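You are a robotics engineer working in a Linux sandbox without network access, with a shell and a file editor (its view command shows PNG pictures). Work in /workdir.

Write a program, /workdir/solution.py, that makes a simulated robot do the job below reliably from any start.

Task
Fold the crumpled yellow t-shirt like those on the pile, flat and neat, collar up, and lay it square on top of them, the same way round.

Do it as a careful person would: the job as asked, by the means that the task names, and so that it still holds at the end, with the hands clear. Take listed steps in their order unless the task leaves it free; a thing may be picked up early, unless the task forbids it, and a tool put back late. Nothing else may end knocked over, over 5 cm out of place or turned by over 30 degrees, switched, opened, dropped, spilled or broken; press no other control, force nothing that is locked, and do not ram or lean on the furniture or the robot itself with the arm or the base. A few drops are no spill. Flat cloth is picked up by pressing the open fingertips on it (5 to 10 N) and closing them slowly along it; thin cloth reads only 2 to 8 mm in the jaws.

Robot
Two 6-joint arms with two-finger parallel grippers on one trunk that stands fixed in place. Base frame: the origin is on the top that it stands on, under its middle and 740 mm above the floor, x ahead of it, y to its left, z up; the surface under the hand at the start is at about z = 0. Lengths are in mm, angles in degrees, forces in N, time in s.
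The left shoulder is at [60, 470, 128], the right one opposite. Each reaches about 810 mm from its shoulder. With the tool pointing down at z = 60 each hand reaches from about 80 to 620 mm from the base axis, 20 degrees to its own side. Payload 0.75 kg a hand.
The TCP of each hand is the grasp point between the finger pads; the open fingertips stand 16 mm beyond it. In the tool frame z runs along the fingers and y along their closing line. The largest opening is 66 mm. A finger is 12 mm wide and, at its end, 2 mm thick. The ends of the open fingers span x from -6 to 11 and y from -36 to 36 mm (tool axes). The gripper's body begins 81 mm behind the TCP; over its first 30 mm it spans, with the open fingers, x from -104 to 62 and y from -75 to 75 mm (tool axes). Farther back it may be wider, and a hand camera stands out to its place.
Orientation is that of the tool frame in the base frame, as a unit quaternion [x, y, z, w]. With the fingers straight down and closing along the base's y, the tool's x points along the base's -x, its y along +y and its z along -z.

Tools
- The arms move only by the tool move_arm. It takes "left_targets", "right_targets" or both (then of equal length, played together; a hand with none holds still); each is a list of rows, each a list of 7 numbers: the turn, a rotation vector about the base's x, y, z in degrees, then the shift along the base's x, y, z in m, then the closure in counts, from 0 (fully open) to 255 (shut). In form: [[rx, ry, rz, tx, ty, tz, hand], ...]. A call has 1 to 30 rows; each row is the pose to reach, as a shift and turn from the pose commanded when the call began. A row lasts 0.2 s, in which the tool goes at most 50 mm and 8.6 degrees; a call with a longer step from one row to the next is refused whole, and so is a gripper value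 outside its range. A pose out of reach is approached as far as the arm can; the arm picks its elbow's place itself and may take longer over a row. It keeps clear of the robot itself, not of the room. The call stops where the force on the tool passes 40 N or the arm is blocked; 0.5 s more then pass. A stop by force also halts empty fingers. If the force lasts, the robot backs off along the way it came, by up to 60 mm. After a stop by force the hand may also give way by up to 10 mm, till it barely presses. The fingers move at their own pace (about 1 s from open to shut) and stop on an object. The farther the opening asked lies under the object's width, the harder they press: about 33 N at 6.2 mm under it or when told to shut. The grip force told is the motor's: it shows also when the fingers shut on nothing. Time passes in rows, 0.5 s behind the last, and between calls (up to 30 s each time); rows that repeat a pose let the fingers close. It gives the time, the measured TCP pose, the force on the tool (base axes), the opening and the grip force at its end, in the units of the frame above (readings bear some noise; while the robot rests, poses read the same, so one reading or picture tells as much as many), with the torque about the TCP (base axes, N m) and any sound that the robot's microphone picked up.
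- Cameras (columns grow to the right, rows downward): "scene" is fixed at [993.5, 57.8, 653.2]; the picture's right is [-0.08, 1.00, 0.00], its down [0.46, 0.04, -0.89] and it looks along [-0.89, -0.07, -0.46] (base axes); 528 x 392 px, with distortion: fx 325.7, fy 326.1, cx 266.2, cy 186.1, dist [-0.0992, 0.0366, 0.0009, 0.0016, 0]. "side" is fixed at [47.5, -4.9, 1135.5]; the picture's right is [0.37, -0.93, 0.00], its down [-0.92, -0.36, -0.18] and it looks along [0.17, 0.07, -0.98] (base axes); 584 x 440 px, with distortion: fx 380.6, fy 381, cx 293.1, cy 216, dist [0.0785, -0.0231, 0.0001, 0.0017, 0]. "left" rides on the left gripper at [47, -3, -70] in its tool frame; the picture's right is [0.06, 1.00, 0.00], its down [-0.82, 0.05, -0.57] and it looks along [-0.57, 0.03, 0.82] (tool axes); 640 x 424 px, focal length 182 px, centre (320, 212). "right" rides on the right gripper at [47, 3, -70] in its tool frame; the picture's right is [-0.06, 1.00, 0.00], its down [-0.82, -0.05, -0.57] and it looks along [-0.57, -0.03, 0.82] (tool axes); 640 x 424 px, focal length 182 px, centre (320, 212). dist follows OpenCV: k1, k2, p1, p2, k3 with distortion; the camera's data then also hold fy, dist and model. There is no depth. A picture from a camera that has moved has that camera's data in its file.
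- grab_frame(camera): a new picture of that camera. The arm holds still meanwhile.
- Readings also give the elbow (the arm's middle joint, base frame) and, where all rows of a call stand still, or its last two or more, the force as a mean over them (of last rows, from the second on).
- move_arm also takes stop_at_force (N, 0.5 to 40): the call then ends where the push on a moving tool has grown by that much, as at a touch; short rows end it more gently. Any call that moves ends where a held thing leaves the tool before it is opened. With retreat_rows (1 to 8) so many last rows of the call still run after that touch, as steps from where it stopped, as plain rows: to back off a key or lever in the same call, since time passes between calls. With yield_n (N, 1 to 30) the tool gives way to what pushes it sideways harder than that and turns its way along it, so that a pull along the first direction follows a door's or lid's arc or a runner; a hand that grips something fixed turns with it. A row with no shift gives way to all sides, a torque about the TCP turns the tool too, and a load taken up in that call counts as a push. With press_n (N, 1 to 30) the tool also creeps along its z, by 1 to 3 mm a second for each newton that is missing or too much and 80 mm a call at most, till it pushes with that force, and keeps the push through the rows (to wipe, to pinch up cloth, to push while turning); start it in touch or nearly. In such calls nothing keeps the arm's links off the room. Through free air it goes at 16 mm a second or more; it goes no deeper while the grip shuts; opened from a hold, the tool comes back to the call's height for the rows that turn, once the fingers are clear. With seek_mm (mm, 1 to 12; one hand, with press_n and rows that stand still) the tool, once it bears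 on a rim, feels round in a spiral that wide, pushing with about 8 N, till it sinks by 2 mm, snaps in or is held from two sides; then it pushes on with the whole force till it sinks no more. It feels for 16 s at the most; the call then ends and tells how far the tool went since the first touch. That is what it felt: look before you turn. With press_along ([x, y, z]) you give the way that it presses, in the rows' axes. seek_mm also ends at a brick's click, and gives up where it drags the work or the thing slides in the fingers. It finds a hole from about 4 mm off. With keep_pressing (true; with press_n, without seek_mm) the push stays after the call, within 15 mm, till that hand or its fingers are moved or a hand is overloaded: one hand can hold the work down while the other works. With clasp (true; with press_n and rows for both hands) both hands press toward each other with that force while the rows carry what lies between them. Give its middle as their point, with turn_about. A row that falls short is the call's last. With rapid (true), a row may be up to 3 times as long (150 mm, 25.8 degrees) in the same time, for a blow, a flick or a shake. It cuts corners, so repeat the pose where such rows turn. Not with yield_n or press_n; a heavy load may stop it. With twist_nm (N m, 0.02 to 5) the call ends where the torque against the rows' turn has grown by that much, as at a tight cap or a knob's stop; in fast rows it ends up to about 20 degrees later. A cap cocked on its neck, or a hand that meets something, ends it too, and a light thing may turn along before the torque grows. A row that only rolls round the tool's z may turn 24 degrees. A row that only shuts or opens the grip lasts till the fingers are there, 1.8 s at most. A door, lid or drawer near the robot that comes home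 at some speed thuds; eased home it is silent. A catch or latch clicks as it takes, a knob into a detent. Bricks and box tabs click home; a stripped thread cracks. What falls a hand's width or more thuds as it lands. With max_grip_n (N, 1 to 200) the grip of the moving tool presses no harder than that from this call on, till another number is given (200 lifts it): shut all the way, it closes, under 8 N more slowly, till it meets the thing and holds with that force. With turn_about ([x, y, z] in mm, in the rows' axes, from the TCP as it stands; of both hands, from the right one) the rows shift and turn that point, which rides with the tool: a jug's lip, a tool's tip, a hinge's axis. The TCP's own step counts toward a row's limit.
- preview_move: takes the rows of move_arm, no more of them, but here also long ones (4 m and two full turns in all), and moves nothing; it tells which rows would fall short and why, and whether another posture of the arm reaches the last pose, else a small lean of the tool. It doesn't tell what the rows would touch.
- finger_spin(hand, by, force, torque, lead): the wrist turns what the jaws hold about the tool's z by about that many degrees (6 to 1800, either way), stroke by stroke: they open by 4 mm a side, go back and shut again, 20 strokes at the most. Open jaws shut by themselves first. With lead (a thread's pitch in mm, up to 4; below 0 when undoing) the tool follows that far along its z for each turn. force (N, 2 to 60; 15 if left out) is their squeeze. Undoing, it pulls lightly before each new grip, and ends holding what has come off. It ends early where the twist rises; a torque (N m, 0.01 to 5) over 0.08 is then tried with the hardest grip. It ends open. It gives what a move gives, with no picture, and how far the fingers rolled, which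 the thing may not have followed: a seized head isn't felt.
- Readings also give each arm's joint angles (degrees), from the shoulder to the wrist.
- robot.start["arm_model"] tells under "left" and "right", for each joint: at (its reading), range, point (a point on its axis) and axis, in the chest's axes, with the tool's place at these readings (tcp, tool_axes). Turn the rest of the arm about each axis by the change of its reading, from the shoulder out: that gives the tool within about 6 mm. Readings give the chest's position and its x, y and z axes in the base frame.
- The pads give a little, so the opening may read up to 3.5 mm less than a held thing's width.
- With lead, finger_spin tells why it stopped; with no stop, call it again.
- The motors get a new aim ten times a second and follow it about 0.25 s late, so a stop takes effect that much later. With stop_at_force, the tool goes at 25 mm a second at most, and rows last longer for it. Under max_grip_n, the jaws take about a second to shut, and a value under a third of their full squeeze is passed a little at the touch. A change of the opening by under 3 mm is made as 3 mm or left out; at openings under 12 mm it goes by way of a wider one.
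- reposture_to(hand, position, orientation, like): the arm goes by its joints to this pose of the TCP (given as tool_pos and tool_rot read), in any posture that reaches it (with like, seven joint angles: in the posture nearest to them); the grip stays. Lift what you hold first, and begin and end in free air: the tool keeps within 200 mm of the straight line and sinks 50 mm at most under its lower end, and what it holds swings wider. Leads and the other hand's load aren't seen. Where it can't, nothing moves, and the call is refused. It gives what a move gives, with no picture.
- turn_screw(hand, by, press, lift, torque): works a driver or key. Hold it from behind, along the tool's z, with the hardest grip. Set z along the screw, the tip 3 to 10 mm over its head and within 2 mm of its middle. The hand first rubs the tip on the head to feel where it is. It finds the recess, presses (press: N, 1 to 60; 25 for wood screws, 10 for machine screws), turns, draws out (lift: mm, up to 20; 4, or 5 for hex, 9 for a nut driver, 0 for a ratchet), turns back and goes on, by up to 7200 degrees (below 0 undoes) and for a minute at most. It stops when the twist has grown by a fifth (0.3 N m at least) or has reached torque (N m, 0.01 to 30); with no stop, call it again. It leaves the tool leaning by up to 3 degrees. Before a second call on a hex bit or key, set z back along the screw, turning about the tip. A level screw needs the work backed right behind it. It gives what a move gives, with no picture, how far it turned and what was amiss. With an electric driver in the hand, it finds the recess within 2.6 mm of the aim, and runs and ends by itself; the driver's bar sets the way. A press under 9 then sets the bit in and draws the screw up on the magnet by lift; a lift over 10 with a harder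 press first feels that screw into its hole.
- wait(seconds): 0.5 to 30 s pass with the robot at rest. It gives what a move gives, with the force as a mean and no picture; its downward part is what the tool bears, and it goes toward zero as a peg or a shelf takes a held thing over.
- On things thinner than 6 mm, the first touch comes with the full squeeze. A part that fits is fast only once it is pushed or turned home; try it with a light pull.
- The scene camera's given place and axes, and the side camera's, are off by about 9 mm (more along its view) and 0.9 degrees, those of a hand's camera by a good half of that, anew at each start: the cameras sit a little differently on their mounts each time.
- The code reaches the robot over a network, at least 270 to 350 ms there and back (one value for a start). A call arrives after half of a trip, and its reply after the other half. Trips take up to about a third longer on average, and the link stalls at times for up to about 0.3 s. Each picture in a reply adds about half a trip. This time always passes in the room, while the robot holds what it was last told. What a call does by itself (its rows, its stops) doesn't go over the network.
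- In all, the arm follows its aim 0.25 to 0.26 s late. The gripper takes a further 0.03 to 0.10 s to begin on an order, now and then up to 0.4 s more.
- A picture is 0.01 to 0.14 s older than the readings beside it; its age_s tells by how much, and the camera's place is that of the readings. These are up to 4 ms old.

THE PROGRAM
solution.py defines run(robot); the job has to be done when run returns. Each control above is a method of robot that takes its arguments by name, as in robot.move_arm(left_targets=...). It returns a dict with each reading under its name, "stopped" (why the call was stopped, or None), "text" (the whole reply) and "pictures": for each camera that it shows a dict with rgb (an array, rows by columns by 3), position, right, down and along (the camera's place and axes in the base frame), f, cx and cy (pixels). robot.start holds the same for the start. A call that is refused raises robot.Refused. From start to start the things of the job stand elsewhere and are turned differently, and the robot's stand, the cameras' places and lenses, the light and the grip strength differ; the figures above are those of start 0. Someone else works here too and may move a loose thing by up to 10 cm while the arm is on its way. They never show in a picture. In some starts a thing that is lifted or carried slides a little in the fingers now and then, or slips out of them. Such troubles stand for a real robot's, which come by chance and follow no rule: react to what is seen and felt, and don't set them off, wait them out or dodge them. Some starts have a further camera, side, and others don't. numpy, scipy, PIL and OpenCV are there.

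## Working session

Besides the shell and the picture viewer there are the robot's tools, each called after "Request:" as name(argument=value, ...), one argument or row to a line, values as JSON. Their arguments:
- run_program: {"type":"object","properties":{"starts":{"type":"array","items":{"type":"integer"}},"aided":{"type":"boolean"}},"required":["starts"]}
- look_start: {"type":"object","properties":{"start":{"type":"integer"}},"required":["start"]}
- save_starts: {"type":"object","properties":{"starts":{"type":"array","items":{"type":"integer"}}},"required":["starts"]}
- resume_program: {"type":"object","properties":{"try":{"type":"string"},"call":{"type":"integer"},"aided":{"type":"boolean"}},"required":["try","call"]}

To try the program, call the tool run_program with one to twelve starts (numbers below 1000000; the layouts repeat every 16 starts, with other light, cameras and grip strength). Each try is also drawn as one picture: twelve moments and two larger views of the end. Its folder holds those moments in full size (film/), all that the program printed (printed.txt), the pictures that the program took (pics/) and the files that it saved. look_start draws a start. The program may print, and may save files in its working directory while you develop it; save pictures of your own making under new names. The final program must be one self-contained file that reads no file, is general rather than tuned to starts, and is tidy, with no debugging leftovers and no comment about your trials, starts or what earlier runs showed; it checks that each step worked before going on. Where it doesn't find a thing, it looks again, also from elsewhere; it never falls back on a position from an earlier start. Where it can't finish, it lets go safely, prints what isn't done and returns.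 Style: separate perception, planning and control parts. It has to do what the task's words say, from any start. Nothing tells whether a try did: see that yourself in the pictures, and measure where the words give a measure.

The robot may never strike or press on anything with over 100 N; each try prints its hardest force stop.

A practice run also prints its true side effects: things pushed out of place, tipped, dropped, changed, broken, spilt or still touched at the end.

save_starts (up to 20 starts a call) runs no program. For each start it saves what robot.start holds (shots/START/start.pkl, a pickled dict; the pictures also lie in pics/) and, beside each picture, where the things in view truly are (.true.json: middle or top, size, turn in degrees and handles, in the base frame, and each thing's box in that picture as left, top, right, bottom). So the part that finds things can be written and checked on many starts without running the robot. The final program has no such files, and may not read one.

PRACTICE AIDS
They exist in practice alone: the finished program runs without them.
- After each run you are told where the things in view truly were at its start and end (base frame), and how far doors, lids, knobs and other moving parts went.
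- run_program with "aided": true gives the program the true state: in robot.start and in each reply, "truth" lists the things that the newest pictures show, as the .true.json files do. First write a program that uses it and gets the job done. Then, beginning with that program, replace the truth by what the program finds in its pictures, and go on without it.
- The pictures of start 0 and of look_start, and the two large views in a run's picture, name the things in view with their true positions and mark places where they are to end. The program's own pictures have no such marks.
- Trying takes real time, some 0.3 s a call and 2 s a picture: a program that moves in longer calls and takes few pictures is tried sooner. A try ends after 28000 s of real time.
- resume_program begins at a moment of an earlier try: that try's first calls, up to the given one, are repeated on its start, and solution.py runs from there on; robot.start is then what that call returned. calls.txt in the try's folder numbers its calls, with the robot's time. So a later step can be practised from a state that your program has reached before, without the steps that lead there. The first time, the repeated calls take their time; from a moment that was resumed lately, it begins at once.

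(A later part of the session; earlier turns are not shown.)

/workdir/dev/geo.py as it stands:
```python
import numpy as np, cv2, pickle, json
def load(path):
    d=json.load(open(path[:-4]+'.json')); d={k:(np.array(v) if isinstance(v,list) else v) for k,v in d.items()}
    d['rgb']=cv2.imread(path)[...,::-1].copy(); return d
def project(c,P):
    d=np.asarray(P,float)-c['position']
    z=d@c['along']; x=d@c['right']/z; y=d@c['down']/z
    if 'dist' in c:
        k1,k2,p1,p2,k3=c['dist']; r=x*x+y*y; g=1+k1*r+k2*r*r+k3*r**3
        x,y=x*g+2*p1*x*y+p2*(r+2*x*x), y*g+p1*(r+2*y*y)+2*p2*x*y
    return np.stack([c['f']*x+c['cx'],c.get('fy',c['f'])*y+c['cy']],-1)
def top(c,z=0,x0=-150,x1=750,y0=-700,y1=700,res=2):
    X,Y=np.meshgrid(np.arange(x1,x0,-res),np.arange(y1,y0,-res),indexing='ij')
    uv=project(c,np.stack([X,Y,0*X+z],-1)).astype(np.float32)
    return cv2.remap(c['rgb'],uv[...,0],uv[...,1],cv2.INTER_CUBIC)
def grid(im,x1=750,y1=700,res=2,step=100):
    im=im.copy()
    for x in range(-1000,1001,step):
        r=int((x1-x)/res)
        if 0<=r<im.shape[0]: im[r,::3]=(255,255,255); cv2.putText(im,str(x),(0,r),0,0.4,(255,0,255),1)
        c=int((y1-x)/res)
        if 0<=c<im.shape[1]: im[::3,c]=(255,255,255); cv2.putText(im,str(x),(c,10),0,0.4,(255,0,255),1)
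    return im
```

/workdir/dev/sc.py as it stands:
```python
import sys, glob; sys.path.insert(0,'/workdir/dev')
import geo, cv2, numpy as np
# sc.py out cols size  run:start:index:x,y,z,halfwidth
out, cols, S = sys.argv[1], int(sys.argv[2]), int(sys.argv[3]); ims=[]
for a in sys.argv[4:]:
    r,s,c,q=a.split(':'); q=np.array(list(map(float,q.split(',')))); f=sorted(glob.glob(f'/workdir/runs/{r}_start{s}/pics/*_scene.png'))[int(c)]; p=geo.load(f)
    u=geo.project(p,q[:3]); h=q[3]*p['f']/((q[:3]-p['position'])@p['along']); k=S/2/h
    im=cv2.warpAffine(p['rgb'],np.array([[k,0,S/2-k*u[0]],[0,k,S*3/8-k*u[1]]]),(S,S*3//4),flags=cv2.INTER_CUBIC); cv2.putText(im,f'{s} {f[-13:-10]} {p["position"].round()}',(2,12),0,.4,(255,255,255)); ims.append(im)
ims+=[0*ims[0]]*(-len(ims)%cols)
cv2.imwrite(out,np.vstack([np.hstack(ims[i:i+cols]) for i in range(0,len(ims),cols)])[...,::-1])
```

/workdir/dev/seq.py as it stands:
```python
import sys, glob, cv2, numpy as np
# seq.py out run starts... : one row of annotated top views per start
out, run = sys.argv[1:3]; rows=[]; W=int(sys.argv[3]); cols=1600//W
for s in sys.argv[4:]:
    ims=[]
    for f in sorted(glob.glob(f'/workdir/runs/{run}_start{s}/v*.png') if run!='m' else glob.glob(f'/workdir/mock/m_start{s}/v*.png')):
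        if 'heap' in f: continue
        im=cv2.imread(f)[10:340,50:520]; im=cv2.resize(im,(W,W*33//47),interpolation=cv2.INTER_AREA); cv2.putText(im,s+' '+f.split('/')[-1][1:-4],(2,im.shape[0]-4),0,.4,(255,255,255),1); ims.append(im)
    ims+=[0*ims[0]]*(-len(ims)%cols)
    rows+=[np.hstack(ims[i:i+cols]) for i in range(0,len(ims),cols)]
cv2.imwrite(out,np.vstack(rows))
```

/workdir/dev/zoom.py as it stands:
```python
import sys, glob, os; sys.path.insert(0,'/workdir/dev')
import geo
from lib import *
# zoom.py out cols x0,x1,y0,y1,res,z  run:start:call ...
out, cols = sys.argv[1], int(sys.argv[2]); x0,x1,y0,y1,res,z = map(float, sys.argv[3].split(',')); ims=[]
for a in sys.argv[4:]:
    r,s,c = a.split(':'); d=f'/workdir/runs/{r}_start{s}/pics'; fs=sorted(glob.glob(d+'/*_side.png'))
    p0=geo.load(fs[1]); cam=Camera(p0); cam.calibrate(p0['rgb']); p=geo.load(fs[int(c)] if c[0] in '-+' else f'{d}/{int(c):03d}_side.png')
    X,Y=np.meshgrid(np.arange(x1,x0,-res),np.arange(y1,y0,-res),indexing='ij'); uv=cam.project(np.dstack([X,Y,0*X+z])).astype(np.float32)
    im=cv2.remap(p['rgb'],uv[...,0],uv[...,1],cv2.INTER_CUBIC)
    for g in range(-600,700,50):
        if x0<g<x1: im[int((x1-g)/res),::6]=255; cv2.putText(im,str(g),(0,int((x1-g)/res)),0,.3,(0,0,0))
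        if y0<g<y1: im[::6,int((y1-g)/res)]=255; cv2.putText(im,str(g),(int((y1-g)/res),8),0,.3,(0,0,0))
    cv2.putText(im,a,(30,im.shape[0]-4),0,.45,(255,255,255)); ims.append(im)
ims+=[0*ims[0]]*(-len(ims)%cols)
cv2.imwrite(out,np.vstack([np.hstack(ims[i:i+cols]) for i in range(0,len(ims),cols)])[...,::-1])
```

Request:
run_program(
  starts=[4,5,6,7,8,9,10,11,12,13,14,15],
  aided=true,
)

```text
start 4: the program ran to its end; ended at 89 s after 31 calls; force stops 0; side effects: child tee is still touched; picture: runs/009_start4/film.png
truly, at the start (base frame, mm): yellow t-shirt middle [217.0, 75.0, 22.0], its own corners (two of the hem, then the upper outer ends) [[162.0, 74.0, 3.0], [224.0, 79.0, 2.0], [223.0, 5.0, 1.0], [224.0, 198.0, 2.0]], the middle of its top edge [274.0, 89.0, 2.0], 22% lying open; flat washing basket middle [485.0, -390.0, 38.0], turned 0.0 degrees; folded red t-shirt middle [135.0, -251.0, 52.0], turned -90.0 degrees; mug middle [565.0, 590.0, 48.0], turned 110.0 degrees; folded white t-shirt middle [143.0, -245.0, 31.0], turned -89.0 degrees; orange middle [575.0, -170.0, 35.0], turned -90.0 degrees; folded teal t-shirt middle [135.0, -253.0, 10.0], turned -91.0 degrees
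truly, at the end (base frame, mm): yellow t-shirt middle [377.0, 238.0, 17.0], its own corners (two of the hem, then the upper outer ends) [[331.0, 499.0, 26.0], [322.0, 284.0, 2.0], [447.0, 9.0, 1.0], [379.0, 276.0, 1.0]], the middle of its top edge [347.0, 105.0, 7.0], 32% lying open; mug middle [565.0, 590.0, 48.0], turned 110.0 degrees; flat washing basket middle [485.0, -390.0, 38.0], turned 0.0 degrees; folded red t-shirt middle [135.0, -251.0, 52.0], turned -90.0 degrees; folded white t-shirt middle [143.0, -245.0, 31.0], turned -89.0 degrees; folded teal t-shirt middle [135.0, -253.0, 10.0], turned -91.0 degrees

start 5: the program ran to its end; ended at 84 s after 31 calls; force stops 0; side effects: child tee is still touched; picture: runs/009_start5/film.png
truly, at the start (base frame, mm): yellow t-shirt middle [184.0, 84.0, 22.0], its own corners (two of the hem, then the upper outer ends) [[137.0, 54.0, 3.0], [187.0, 90.0, 2.0], [225.0, 27.0, 1.0], [125.0, 192.0, 2.0]], the middle of its top edge [225.0, 125.0, 2.0], 22% lying open; flat washing basket middle [485.0, -390.0, 38.0], turned 0.0 degrees; folded red t-shirt middle [135.0, -251.0, 52.0], turned -90.0 degrees; folded white t-shirt middle [143.0, -245.0, 31.0], turned -89.0 degrees; orange middle [575.0, -170.0, 35.0], turned -90.0 degrees; folded teal t-shirt middle [135.0, -253.0, 10.0], turned -91.0 degrees
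truly, at the end (base frame, mm): yellow t-shirt middle [364.0, 281.0, 16.0], its own corners (two of the hem, then the upper outer ends) [[302.0, 91.0, 4.0], [418.0, 77.0, 15.0], [408.0, 355.0, 8.0], [331.0, 332.0, 1.0]], the middle of its top edge [310.0, 410.0, 6.0], 48% lying open; mug middle [565.0, 590.0, 48.0], turned 110.0 degrees; flat washing basket middle [485.0, -390.0, 38.0], turned 0.0 degrees; folded red t-shirt middle [135.0, -251.0, 52.0], turned -90.0 degrees; folded white t-shirt middle [143.0, -245.0, 31.0], turned -89.0 degrees; folded teal t-shirt middle [135.0, -253.0, 10.0], turned -91.0 degrees

start 6: the program ran to its end; ended at 102 s after 44 calls; force stops 0; side effects: child tee is still touched; picture: runs/009_start6/film.png
truly, at the start (base frame, mm): yellow t-shirt middle [166.0, 82.0, 22.0], its own corners (two of the hem, then the upper outer ends) [[111.0, 82.0, 3.0], [172.0, 86.0, 2.0], [171.0, 12.0, 1.0], [174.0, 205.0, 2.0]], the middle of its top edge [223.0, 95.0, 2.0], 22% lying open; flat washing basket middle [485.0, -390.0, 38.0], turned 0.0 degrees; folded red t-shirt middle [135.0, -251.0, 52.0], turned -90.0 degrees; folded white t-shirt middle [143.0, -245.0, 31.0], turned -89.0 degrees; orange middle [575.0, -170.0, 35.0], turned -90.0 degrees; folded teal t-shirt middle [135.0, -253.0, 10.0], turned -91.0 degrees
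truly, at the end (base frame, mm): yellow t-shirt middle [315.0, 94.0, 11.0], its own corners (two of the hem, then the upper outer ends) [[77.0, 100.0, 2.0], [136.0, 8.0, 9.0], [440.0, 95.0, 1.0], [411.0, 109.0, 22.0]], the middle of its top edge [490.0, 141.0, 2.0], 47% lying open; folded white t-shirt middle [143.0, -245.0, 31.0], turned -89.0 degrees; folded red t-shirt middle [135.0, -251.0, 52.0], turned -90.0 degrees; orange middle [575.0, -170.0, 35.0], turned -90.0 degrees; folded teal t-shirt middle [135.0, -253.0, 10.0], turned -91.0 degrees

start 7: the program ran to its end; ended at 80 s after 31 calls; force stops 0; side effects: child tee is still touched; picture: runs/009_start7/film.png
truly, at the start (base frame, mm): yellow t-shirt middle [106.0, 149.0, 22.0], its own corners (two of the hem, then the upper outer ends) [[52.0, 139.0, 3.0], [112.0, 153.0, 2.0], [123.0, 81.0, 1.0], [92.0, 271.0, 2.0]], the middle of its top edge [159.0, 171.0, 2.0], 22% lying open; flat washing basket middle [485.0, -390.0, 38.0], turned 0.0 degrees; folded red t-shirt middle [135.0, -251.0, 52.0], turned -90.0 degrees; mug middle [565.0, 590.0, 48.0], turned 110.0 degrees; folded white t-shirt middle [143.0, -245.0, 31.0], turned -89.0 degrees; orange middle [575.0, -170.0, 35.0], turned -90.0 degrees; folded teal t-shirt middle [135.0, -253.0, 10.0], turned -91.0 degrees
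truly, at the end (base frame, mm): yellow t-shirt middle [328.0, 260.0, 13.0], its own corners (two of the hem, then the upper outer ends) [[291.0, 172.0, 21.0], [443.0, 60.0, 12.0], [310.0, 80.0, 1.0], [341.0, 490.0, 22.0]], the middle of its top edge [327.0, 334.0, 2.0], 43% lying open; mug middle [565.0, 590.0, 48.0], turned 110.0 degrees; flat washing basket middle [485.0, -390.0, 38.0], turned 0.0 degrees; folded red t-shirt middle [135.0, -251.0, 52.0], turned -90.0 degrees; folded white t-shirt middle [143.0, -245.0, 31.0], turned -89.0 degrees; folded teal t-shirt middle [135.0, -253.0, 10.0], turned -91.0 degrees

start 8: the program ran to its end; ended at 131 s after 50 calls; force stops 0; side effects: child tee is still touched; picture: runs/009_start8/film.png
truly, at the start (base frame, mm): yellow t-shirt middle [178.0, 84.0, 22.0], its own corners (two of the hem, then the upper outer ends) [[140.0, 44.0, 3.0], [180.0, 91.0, 2.0], [232.0, 39.0, 1.0], [95.0, 175.0, 2.0]], the middle of its top edge [208.0, 134.0, 2.0], 22% lying open; flat washing basket middle [485.0, -390.0, 38.0], turned 0.0 degrees; folded red t-shirt middle [135.0, -251.0, 52.0], turned -90.0 degrees; folded white t-shirt middle [143.0, -245.0, 31.0], turned -89.0 degrees; orange middle [575.0, -170.0, 35.0], turned -90.0 degrees; folded teal t-shirt middle [135.0, -253.0, 10.0], turned -91.0 degrees; mug middle [565.0, 590.0, 48.0], turned 110.0 degrees
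truly, at the end (base frame, mm): yellow t-shirt middle [306.0, 102.0, 9.0], its own corners (two of the hem, then the upper outer ends) [[51.0, 118.0, 4.0], [136.0, 7.0, 2.0], [439.0, 126.0, 1.0], [402.0, 121.0, 17.0]], the middle of its top edge [478.0, 167.0, 3.0], 50% lying open; folded white t-shirt middle [143.0, -245.0, 31.0], turned -89.0 degrees; folded red t-shirt middle [135.0, -251.0, 52.0], turned -90.0 degrees; folded teal t-shirt middle [135.0, -253.0, 10.0], turned -91.0 degrees; orange middle [575.0, -170.0, 35.0], turned -90.0 degrees

start 9: the program ran to its end; ended at 86 s after 31 calls; force stops 0; side effects: child tee is still touched; picture: runs/009_start9/film.png
truly, at the start (base frame, mm): yellow t-shirt middle [158.0, 151.0, 22.0], its own corners (two of the hem, then the upper outer ends) [[105.0, 134.0, 3.0], [163.0, 156.0, 2.0], [182.0, 85.0, 1.0], [130.0, 270.0, 2.0]], the middle of its top edge [208.0, 179.0, 2.0], 22% lying open; flat washing basket middle [485.0, -390.0, 38.0], turned 0.0 degrees; folded red t-shirt middle [135.0, -251.0, 52.0], turned -90.0 degrees; mug middle [565.0, 590.0, 48.0], turned 110.0 degrees; folded white t-shirt middle [143.0, -245.0, 31.0], turned -89.0 degrees; orange middle [575.0, -170.0, 35.0], turned -90.0 degrees; folded teal t-shirt middle [135.0, -253.0, 10.0], turned -91.0 degrees
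truly, at the end (base frame, mm): yellow t-shirt middle [356.0, 265.0, 18.0], its own corners (two of the hem, then the upper outer ends) [[282.0, 252.0, 9.0], [319.0, 30.0, 2.0], [422.0, 235.0, 6.0], [318.0, 516.0, 3.0]], the middle of its top edge [437.0, 313.0, 2.0], 39% lying open; mug middle [565.0, 590.0, 48.0], turned 110.0 degrees; flat washing basket middle [485.0, -390.0, 38.0], turned 0.0 degrees; folded red t-shirt middle [135.0, -251.0, 52.0], turned -90.0 degrees; folded white t-shirt middle [143.0, -245.0, 31.0], turned -89.0 degrees; folded teal t-shirt middle [135.0, -253.0, 10.0], turned -91.0 degrees

start 10: the program ran to its end; ended at 87 s after 31 calls; force stops 0; side effects: child tee is still touched; picture: runs/009_start10/film.png
truly, at the start (base frame, mm): yellow t-shirt middle [180.0, 98.0, 22.0], its own corners (two of the hem, then the upper outer ends) [[125.0, 89.0, 3.0], [185.0, 102.0, 2.0], [195.0, 29.0, 1.0], [169.0, 220.0, 2.0]], the middle of its top edge [234.0, 119.0, 2.0], 22% lying open; flat washing basket middle [485.0, -390.0, 38.0], turned 0.0 degrees; folded red t-shirt middle [135.0, -251.0, 52.0], turned -90.0 degrees; folded white t-shirt middle [143.0, -245.0, 31.0], turned -89.0 degrees; orange middle [575.0, -170.0, 35.0], turned -90.0 degrees; folded teal t-shirt middle [135.0, -253.0, 10.0], turned -91.0 degrees; mug middle [565.0, 590.0, 48.0], turned 110.0 degrees
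truly, at the end (base frame, mm): yellow t-shirt middle [352.0, 278.0, 16.0], its own corners (two of the hem, then the upper outer ends) [[421.0, 53.0, 4.0], [367.0, 110.0, 16.0], [288.0, 375.0, 2.0], [427.0, 287.0, 2.0]], the middle of its top edge [349.0, 472.0, 9.0], 40% lying open; mug middle [565.0, 590.0, 48.0], turned 110.0 degrees; flat washing basket middle [485.0, -390.0, 38.0], turned 0.0 degrees; folded red t-shirt middle [135.0, -251.0, 52.0], turned -90.0 degrees; folded white t-shirt middle [143.0, -245.0, 31.0], turned -89.0 degrees; folded teal t-shirt middle [135.0, -253.0, 10.0], turned -91.0 degrees

start 11: the program ran to its end; ended at 127 s after 55 calls; force stops 0; side effects: none; picture: runs/009_start11/film.png
truly, at the start (base frame, mm): yellow t-shirt middle [204.0, 130.0, 22.0], its own corners (two of the hem, then the upper outer ends) [[151.0, 112.0, 3.0], [208.0, 135.0, 2.0], [229.0, 64.0, 1.0], [173.0, 249.0, 2.0]], the middle of its top edge [253.0, 159.0, 2.0], 22% lying open; flat washing basket middle [485.0, -390.0, 38.0], turned 0.0 degrees; folded red t-shirt middle [135.0, -251.0, 52.0], turned -90.0 degrees; folded white t-shirt middle [143.0, -245.0, 31.0], turned -89.0 degrees; orange middle [575.0, -170.0, 35.0], turned -90.0 degrees; folded teal t-shirt middle [135.0, -253.0, 10.0], turned -91.0 degrees; mug middle [565.0, 590.0, 48.0], turned 110.0 degrees
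truly, at the end (base frame, mm): yellow t-shirt middle [283.0, 48.0, 19.0], its own corners (two of the hem, then the upper outer ends) [[290.0, 132.0, 17.0], [363.0, 30.0, 7.0], [386.0, -44.0, 1.0], [334.0, 66.0, 7.0]], the middle of its top edge [383.0, 122.0, 3.0], 31% lying open; flat washing basket middle [485.0, -390.0, 38.0], turned 0.0 degrees; mug middle [565.0, 590.0, 48.0], turned 110.0 degrees; folded red t-shirt middle [133.0, -254.0, 52.0], turned -92.0 degrees; folded white t-shirt middle [143.0, -245.0, 31.0], turned -89.0 degrees; folded teal t-shirt middle [135.0, -254.0, 10.0], turned -91.0 degrees

start 12: the program ran to its end; ended at 155 s after 61 calls; force stops 0; side effects: none; picture: runs/009_start12/film.png
truly, at the start (base frame, mm): yellow t-shirt middle [122.0, 145.0, 22.0], its own corners (two of the hem, then the upper outer ends) [[72.0, 121.0, 3.0], [126.0, 151.0, 2.0], [156.0, 83.0, 1.0], [76.0, 259.0, 2.0]], the middle of its top edge [167.0, 181.0, 2.0], 22% lying open; flat washing basket middle [485.0, -390.0, 38.0], turned 0.0 degrees; folded red t-shirt middle [135.0, -251.0, 52.0], turned -90.0 degrees; folded white t-shirt middle [143.0, -245.0, 31.0], turned -89.0 degrees; orange middle [575.0, -170.0, 35.0], turned -90.0 degrees; folded teal t-shirt middle [135.0, -253.0, 10.0], turned -91.0 degrees; mug middle [565.0, 590.0, 48.0], turned 110.0 degrees
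truly, at the end (base frame, mm): yellow t-shirt middle [121.0, -260.0, 78.0], its own corners (two of the hem, then the upper outer ends) [[203.0, -169.0, 64.0], [143.0, -318.0, 67.0], [200.0, -356.0, 50.0], [183.0, -190.0, 73.0]], the middle of its top edge [256.0, -271.0, 82.0], 32% lying open; flat washing basket middle [485.0, -390.0, 38.0], turned 0.0 degrees; mug middle [565.0, 590.0, 48.0], turned 110.0 degrees; folded red t-shirt middle [135.0, -251.0, 52.0], turned -90.0 degrees; folded white t-shirt middle [143.0, -245.0, 31.0], turned -89.0 degrees; folded teal t-shirt middle [135.0, -253.0, 10.0], turned -91.0 degrees

start 13: the program ran to its end; ended at 80 s after 31 calls; force stops 0; side effects: child tee is still touched; picture: runs/009_start13/film.png
truly, at the start (base frame, mm): yellow t-shirt middle [133.0, 158.0, 22.0], its own corners (two of the hem, then the upper outer ends) [[86.0, 128.0, 3.0], [136.0, 164.0, 2.0], [174.0, 101.0, 1.0], [74.0, 266.0, 2.0]], the middle of its top edge [174.0, 199.0, 2.0], 22% lying open; flat washing basket middle [485.0, -390.0, 38.0], turned 0.0 degrees; mug middle [565.0, 590.0, 48.0], turned 110.0 degrees; folded red t-shirt middle [135.0, -251.0, 52.0], turned -90.0 degrees; folded white t-shirt middle [143.0, -245.0, 31.0], turned -89.0 degrees; orange middle [575.0, -170.0, 35.0], turned -90.0 degrees; folded teal t-shirt middle [135.0, -253.0, 10.0], turned -91.0 degrees
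truly, at the end (base frame, mm): yellow t-shirt middle [353.0, 263.0, 13.0], its own corners (two of the hem, then the upper outer ends) [[282.0, 179.0, 18.0], [469.0, 50.0, 6.0], [381.0, 93.0, 3.0], [337.0, 487.0, 31.0]], the middle of its top edge [414.0, 339.0, 2.0], 38% lying open; mug middle [565.0, 590.0, 48.0], turned 110.0 degrees; flat washing basket middle [485.0, -390.0, 38.0], turned 0.0 degrees; folded red t-shirt middle [135.0, -251.0, 52.0], turned -90.0 degrees; folded white t-shirt middle [143.0, -245.0, 31.0], turned -89.0 degrees; folded teal t-shirt middle [135.0, -253.0, 10.0], turned -91.0 degrees

start 14: the program ran to its end; ended at 148 s after 61 calls; force stops 0; side effects: none; picture: runs/009_start14/film.png
truly, at the start (base frame, mm): yellow t-shirt middle [118.0, 154.0, 22.0], its own corners (two of the hem, then the upper outer ends) [[67.0, 133.0, 3.0], [123.0, 159.0, 2.0], [148.0, 90.0, 1.0], [79.0, 270.0, 2.0]], the middle of its top edge [166.0, 187.0, 2.0], 22% lying open; flat washing basket middle [485.0, -390.0, 38.0], turned 0.0 degrees; folded red t-shirt middle [135.0, -251.0, 52.0], turned -90.0 degrees; folded white t-shirt middle [143.0, -245.0, 31.0], turned -89.0 degrees; orange middle [575.0, -170.0, 35.0], turned -90.0 degrees; folded teal t-shirt middle [135.0, -253.0, 10.0], turned -91.0 degrees; mug middle [565.0, 590.0, 48.0], turned 110.0 degrees
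truly, at the end (base frame, mm): yellow t-shirt middle [153.0, -258.0, 80.0], its own corners (two of the hem, then the upper outer ends) [[212.0, -181.0, 65.0], [173.0, -345.0, 58.0], [211.0, -370.0, 41.0], [217.0, -169.0, 68.0]], the middle of its top edge [282.0, -241.0, 77.0], 30% lying open; flat washing basket middle [485.0, -390.0, 38.0], turned 0.0 degrees; mug middle [565.0, 590.0, 48.0], turned 110.0 degrees; folded red t-shirt middle [135.0, -251.0, 52.0], turned -90.0 degrees; folded white t-shirt middle [143.0, -245.0, 31.0], turned -89.0 degrees; folded teal t-shirt middle [135.0, -253.0, 10.0], turned -91.0 degrees

start 15: the program ran to its end; ended at 75 s after 28 calls; force stops 0; side effects: child tee is still touched; picture: runs/009_start15/film.png
truly, at the start (base frame, mm): yellow t-shirt middle [150.0, 142.0, 22.0], its own corners (two of the hem, then the upper outer ends) [[95.0, 130.0, 3.0], [155.0, 146.0, 2.0], [168.0, 74.0, 1.0], [131.0, 263.0, 2.0]], the middle of its top edge [202.0, 166.0, 2.0], 22% lying open; folded red t-shirt middle [135.0, -251.0, 52.0], turned -90.0 degrees; folded white t-shirt middle [143.0, -245.0, 31.0], turned -89.0 degrees; folded teal t-shirt middle [135.0, -253.0, 10.0], turned -91.0 degrees; orange middle [575.0, -170.0, 35.0], turned -90.0 degrees; mug middle [565.0, 590.0, 48.0], turned 110.0 degrees
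truly, at the end (base frame, mm): yellow t-shirt middle [408.0, 129.0, 9.0], its own corners (two of the hem, then the upper outer ends) [[477.0, 384.0, 2.0], [303.0, 171.0, 16.0], [495.0, -119.0, 26.0], [231.0, 243.0, 2.0]], the middle of its top edge [325.0, -2.0, 3.0], 60% lying open; orange middle [575.0, -170.0, 35.0], turned -90.0 degrees; mug middle [565.0, 590.0, 48.0], turned 110.0 degrees; flat washing basket middle [485.0, -390.0, 38.0], turned 0.0 degrees; folded white t-shirt middle [143.0, -245.0, 31.0], turned -89.0 degrees; folded red t-shirt middle [135.0, -251.0, 52.0], turned -90.0 degrees; folded teal t-shirt middle [135.0, -253.0, 10.0], turned -91.0 degrees
```

```bash
cd /workdir; python3 dev/seq.py view/a.png 009 200 6 8 11 12 14;  python3 dev/seq.py view/b.png 009 260 4 5 7 9 10 13 15; for s in 6 8 11 12 14; do echo == $s; grep -v '#' runs/009_start$s/log.txt | sed -n '1p;/FLAT/,$p' | grep -v LOOK| sed 's/array//g' | cut -c1-210; done
```

```text
== 6
VARIANT leanin 0 over 12 tw 22 inset 28 hw 32 ontable False
FLAT [127.  31.] 16 W [-155.  152.] L 391.0 u -200.0 195.0 print 18.56804979499945
ACT tuck -1 88 0.9710251743690808 374.6072468649667
PINCH left [493.  46.] dev -7 lean [16.  3.] width 22 held 2.4 at [494.  47.   4.]
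PINCH right [167. -49.] dev 5 lean [0. 0.] width 22 held 1.8 at [167. -54.   2.]
  laid (([-93., 357.]), ([-2.,  7., -3.]), ([16., -2.]), 2.1) (([-102.,   16.]), ([-1., -2., -6.]), ([0., 0.]), 1.8)
EDGE [-96. -87. -79. -65. -75. -75. -84. -90.] [141. 137. 133. 135. 164. 180. 179. 124.]
ACT tuck 1 88 -24.84446626576221 353.8198316617415
PINCH left [420. 220.] dev -4 lean [0. 0.] width 22 held 3.3 at [417. 221.   1.]
PINCH right [ 91. 117.] dev -32 lean [-23.   6.] width 22 held 1.8 at [ 91. 117.   1.]
  laid (([100., 331.]), ([-4., -1., -5.]), ([0., 0.]), 3.6) (([ 93., -10.]), ([ 1., -7., -5.]), ([-23.,  11.]), 1.8)
STRIP [110.  22.] 20 [([-86., 106.]), ([-84.,  78.]), ([-71.,  76.]), ([-88.,  97.]), ([-97.,  98.])] 409.0
ACT half 189.0 [-71.  75.]
PINCH left [272. 130.] dev 0 lean [ 12. -34.] width 32 held 0.0 at [271. 132.   9.]
PINCH right [303.  45.] dev -3 lean [-10.  34.] width 32 held 2.7 at [302.  40.  -1.]
END empty
== 8
VARIANT leanin 0 over 2 tw 30 inset 14 hw 32 ontable False
FLAT [127.  29.] 20 W [-145.  151.] L 390.0 u -202.0 207.0 print 26.269195131230525
ACT tuck -1 88 3.406357802375571 366.87245620707455
PINCH left [485.  65.] dev -3 lean [8. 2.] width 30 held 4.2 at [483.  63.   5.]
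PINCH right [175. -47.] dev 1 lean [0. 0.] width 30 held 3.4 at [175. -50.   5.]
  laid (([-86., 348.]), ([-2.,  4., -2.]), ([8., 2.]), 4.2) (([-88.,  16.]), ([-4.,  1., -2.]), ([0., 0.]), 3.4)
EDGE [-89. -78. -58. -44. -54. -69. -80. -89.] [136. 148. 151. 153. 169. 199. 195. 139.]
ACT tuck 1 88 -33.2172768102644 354.1034278566997
PINCH left [408. 243.] dev -4 lean [0. 0.] width 30 held 3.8 at [405. 245.   3.]
PINCH right [ 74. 128.] dev -38 lean [-23.   8.] width 30 held 3.8 at [ 76. 129.  10.]
  laid (([ 90., 333.]), ([-3., -1., -4.]), ([0., 0.]), 3.8) (([ 87., -13.]), ([ 4., -1.,  3.]), ([-23.,   8.]), 3.8)
STRIP [96. 32.] 20 [([-103.,  105.]), ([-94.,  85.]), ([-77.,  81.]), ([-90.,  99.]), ([-100.,  103.])] 415.0
ACT half 195.0 [-77.  81.]
PINCH left [256. 161.] dev 1 lean [  8. -22.] width 32 held 0.0 at [254. 167.   8.]
PINCH right [300.  40.] dev -3 lean [-8. 27.] width 32 held 3.0 at [302.  38.  11.]
END empty
== 11
VARIANT leanin 25 over 12 tw 30 inset 14 hw 44 ontable True
FLAT [128.  26.] 20 W [-150.  147.] L 380.0 u -182.0 191.0 print 27.284467533145335
ACT tuck -1 88 -1.5181266514479625 359.40503890993665
PINCH left [479.  59.] dev -4 lean [8. 2.] width 30 held 3.8 at [478.  59.   2.]
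PINCH right [172. -52.] dev 1 lean [0. 0.] width 30 held 2.7 at [171. -55.   5.]
  laid (([-93., 342.]), ([-2.,  7., -4.]), ([14.,  6.]), 3.8) (([-97.,  12.]), ([-3.,  2., -1.]), ([-8., 24.]), 1.9)
EDGE [-103.  -99.  -92.  -87.  -86.  -77.  -91. -100.] [136. 135. 145. 147. 163. 177. 177. 125.]
ACT tuck 1 88 -16.698103539855843 359.4464952058787
PINCH left [416. 226.] dev -2 lean [0. 0.] width 30 held 3.5 at [412. 227.   4.]
PINCH right [ 98. 100.] dev 5 lean [0. 0.] width 30 held 1.6 at [ 97. 101.   6.]
  laid (([ 97., 338.]), ([-2., -4., -1.]), ([  9., -23.]), 3.8) (([95., -2.]), ([ 1., -5., -2.]), ([4., 2.]), 1.6)
STRIP [118.  -1.] 25 [([-73., 111.]), ([-76.,  80.]), ([-80.,  65.]), ([-82.,  92.]), ([-89.,  96.])] 405.0
ACT half 185.0 [-78.  68.]
PINCH left [264. 125.] dev 0 lean [ 13. -29.] width 44 held 3.0 at [262. 129.   6.]
PINCH right [313.  18.] dev -4 lean [-10.  26.] width 44 held 5.1 at [313.  17.   6.]
  laid (([  54., -108.]), ([1., 1., 2.]), ([ 13., -29.]), 3.0) (([ -68., -111.]), ([ 1., -4., -7.]), ([-10.,  26.]), 5.1)
RESULT [-11. -10.] -5 [235. 244.] 0.78
== 12
VARIANT leanin 0 over 2 tw 22 inset 14 hw 44 ontable False
FLAT [127.  32.] 19 W [-154.  147.] L 391.0 u -198.0 199.0 print 21.27885044895097
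ACT tuck -1 88 0.01915646950891703 366.5556581760609
PINCH left [485.  65.] dev -3 lean [8. 2.] width 22 held 2.6 at [486.  63.   2.]
PINCH right [171. -45.] dev 2 lean [0. 0.] width 22 held 1.0 at [171. -49.   3.]
  laid (([-87., 349.]), ([-0.,  3., -5.]), ([8., 2.]), 2.6) (([-90.,  15.]), ([-1., -0., -5.]), ([0., 0.]), 1.0)
EDGE [-85. -78. -65. -53. -58. -61. -74. -87.] [145. 147. 150. 148. 144. 181. 184. 148.]
ACT tuck 1 88 -19.053132876256697 362.68573989744147
PINCH left [416. 249.] dev -3 lean [0. 0.] width 22 held 3.3 at [411. 250.   2.]
PINCH right [ 88. 133.] dev -40 lean [-30.  11.] width 22 held 4.0 at [ 89. 135.   7.]
  laid (([ 87., 342.]), ([-1., -4., -3.]), ([0., 0.]), 3.3) (([84., -3.]), ([ 2., -6.,  0.]), ([-30.,  11.]), 3.6)
STRIP [112.  34.] 21 [([-98., 100.]), ([-88.,  80.]), ([-70.,  79.]), ([-88.,  91.]), ([-96.,  91.])] 407.0
ACT half 187.0 [-73.  79.]
PINCH left [263. 163.] dev 0 lean [ 10. -26.] width 44 held 2.6 at [260. 167.   6.]
PINCH right [308.  47.] dev -5 lean [-8. 27.] width 44 held 6.6 at [304.  50.   7.]
  laid (([  68., -109.]), ([ 0.,  3., -1.]), ([-20., -36.]), 2.6) (([ -63., -110.]), ([ 0., -3.,  6.]), ([-3., 17.]), 3.6)
RESULT [ 3. -2.] 0 [226. 251.] 0.84
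== 14
VARIANT leanin 0 over 12 tw 22 inset 28 hw 32 ontable False
FLAT [131.  10.] 24 W [-152.  138.] L 395.0 u -198.0 193.0 print 27.909653083527036
ACT tuck -1 88 -4.192232232466774 366.20266586821685
PINCH left [485.  68.] dev -1 lean [7. 3.] width 22 held 2.5 at [485.  68.   2.]
PINCH right [177. -66.] dev 2 lean [0. 0.] width 22 held 1.4 at [175. -71.   2.]
  laid (([-96., 345.]), ([-5.,  2., -4.]), ([12.,  3.]), 2.3) (([-101.,    8.]), ([-3., -2., -6.]), ([0., 0.]), 1.4)
EDGE [ -98.  -94.  -87.  -80.  -67.  -71.  -85. -100.] [146. 137. 147. 154. 176. 184. 185. 149.]
ACT tuck 1 88 -14.071062372560085 368.31842531028036
PINCH left [411. 238.] dev -5 lean [0. 0.] width 22 held 2.5 at [408. 240.   4.]
PINCH right [95. 90.] dev 1 lean [0. 0.] width 22 held 0.9 at [97. 87.  1.]
  laid (([100., 347.]), ([-2., -1., -3.]), ([0., 0.]), 2.5) (([94.,  2.]), ([ 2., -6., -4.]), ([0., 0.]), 0.9)
STRIP [117.  -3.] 26 [([-83., 102.]), ([-87.,  87.]), ([-79.,  72.]), ([-89.,  93.]), ([-102.,   98.])] 408.0
ACT half 188.0 [-80.  68.]
PINCH left [268. 116.] dev -8 lean [  9. -27.] width 32 held 2.5 at [265. 120.   6.]
PINCH right [309.  33.] dev 1 lean [-19.  35.] width 32 held 1.8 at [306.  31.   1.]
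  laid (([  41., -106.]), ([  4.,   1., -14.]), ([-16., -42.]), 2.5) (([ -53., -108.]), ([ 2., -1.,  6.]), ([-29.,  25.]), 2.1)
RESULT [-7. 12.] 0 [215. 261.] 0.79
```

View /workdir/view/a.png

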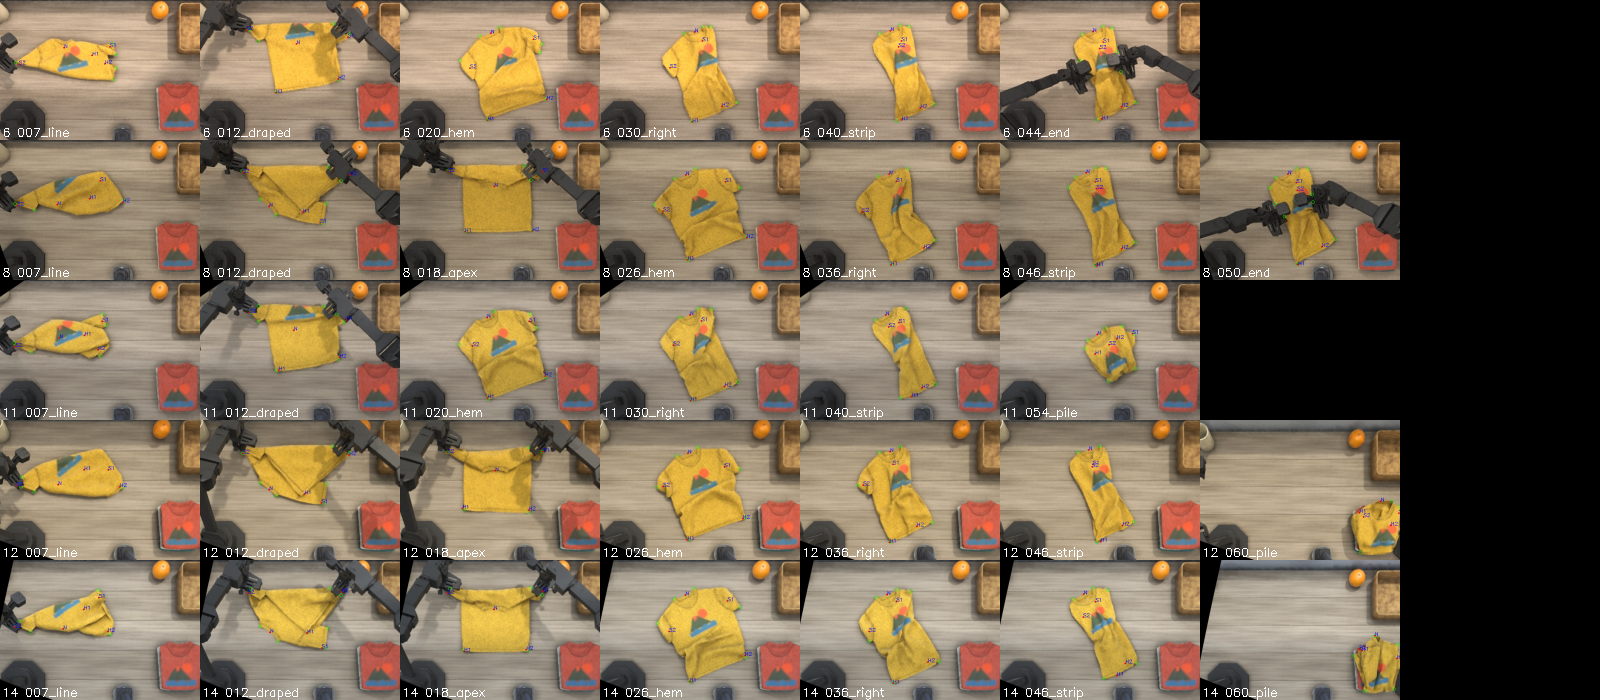

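View /workdir/view/b.png

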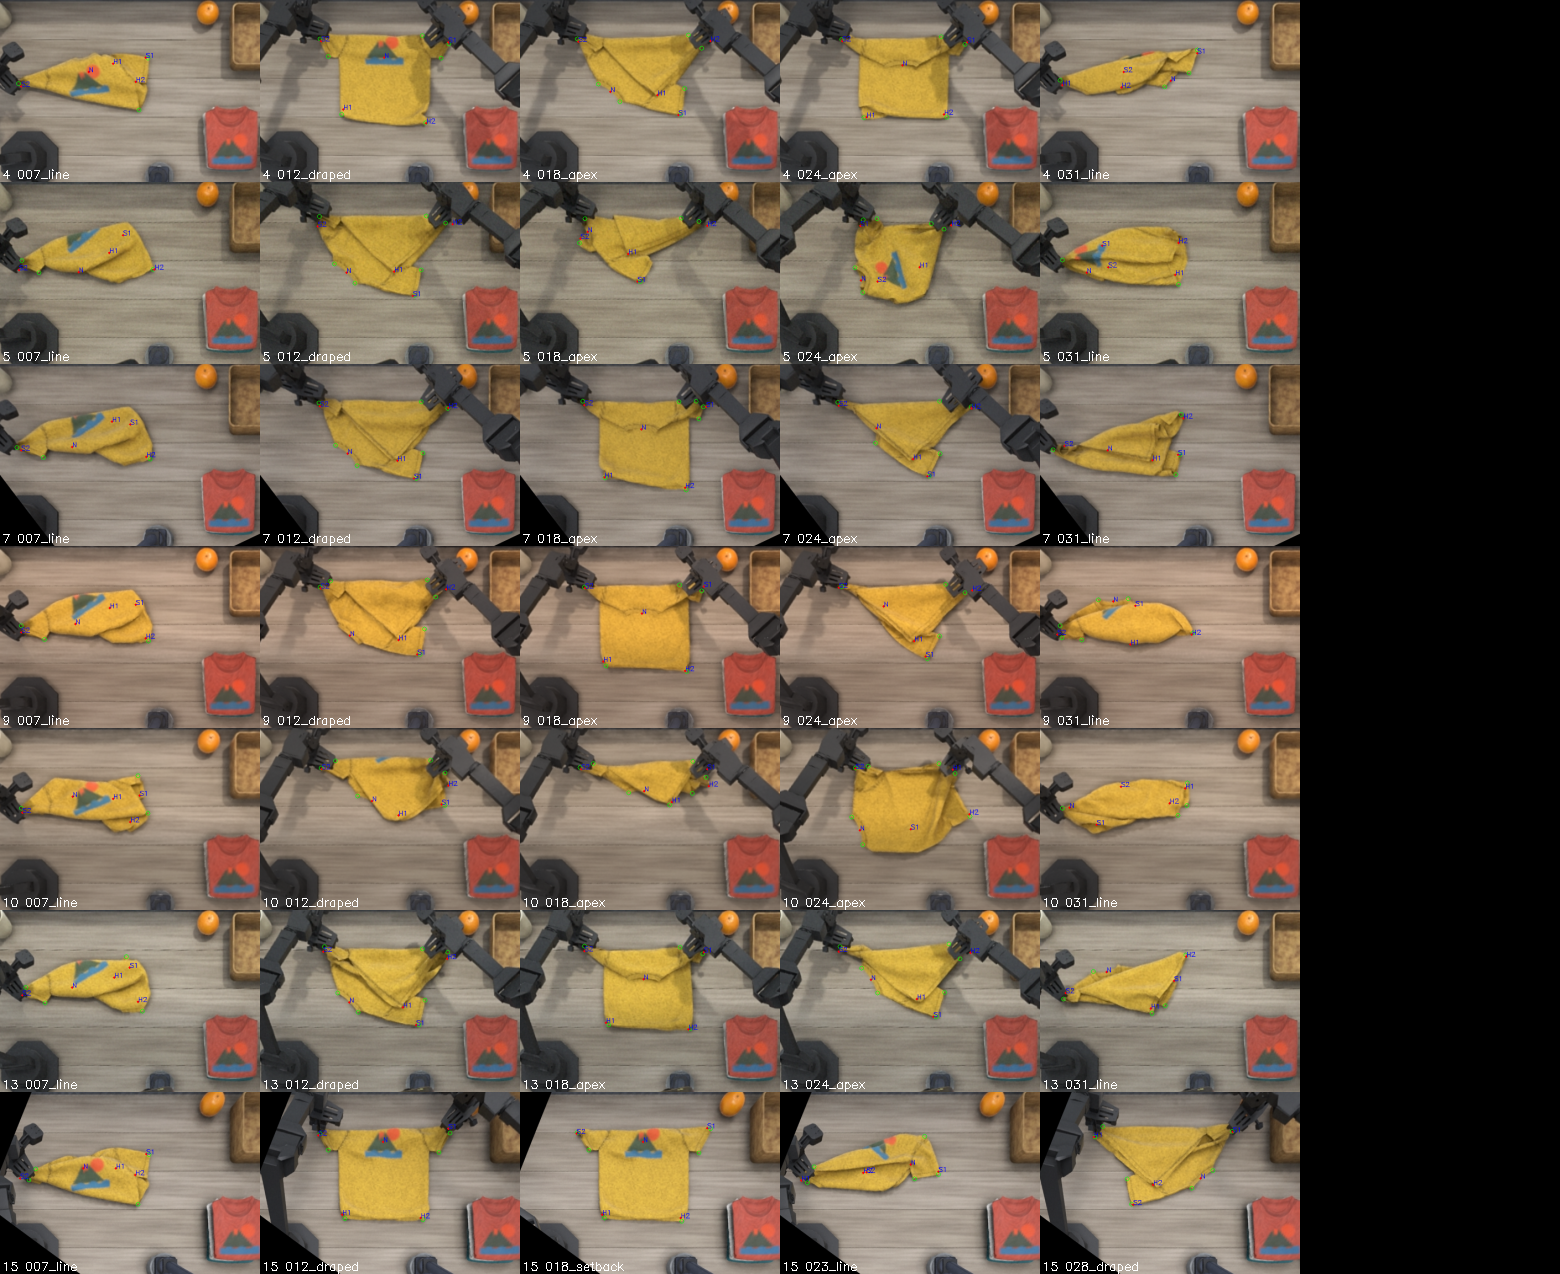

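```bash
cd /workdir; python3 dev/zoom.py view/a.png 3 30,560,-170,440,1.2,4 009:6:-4 009:6:-3 009:6:-2 009:12:-4 009:12:-3 009:12:-2; python3 dev/zoom.py view/b.png 2 -20,320,-420,-80,0.8,75 009:12:-1 009:14:-1; python3 dev/sc.py view/c.png 4 400 009:12:1:300,80,80,300 009:12:2:300,100,80,300 009:12:3:300,100,0,300 009:12:4:290,-250,190,200 009:12:5:135,-250,100,200 009:12:6:135,-250,60,200 009:14:4:290,-250,190,200 009:14:6:135,-250,60,200;  grep -A8 'ACT hem' runs/009_start15/log.txt | cut -c1-250
```

```text
(no output)
```

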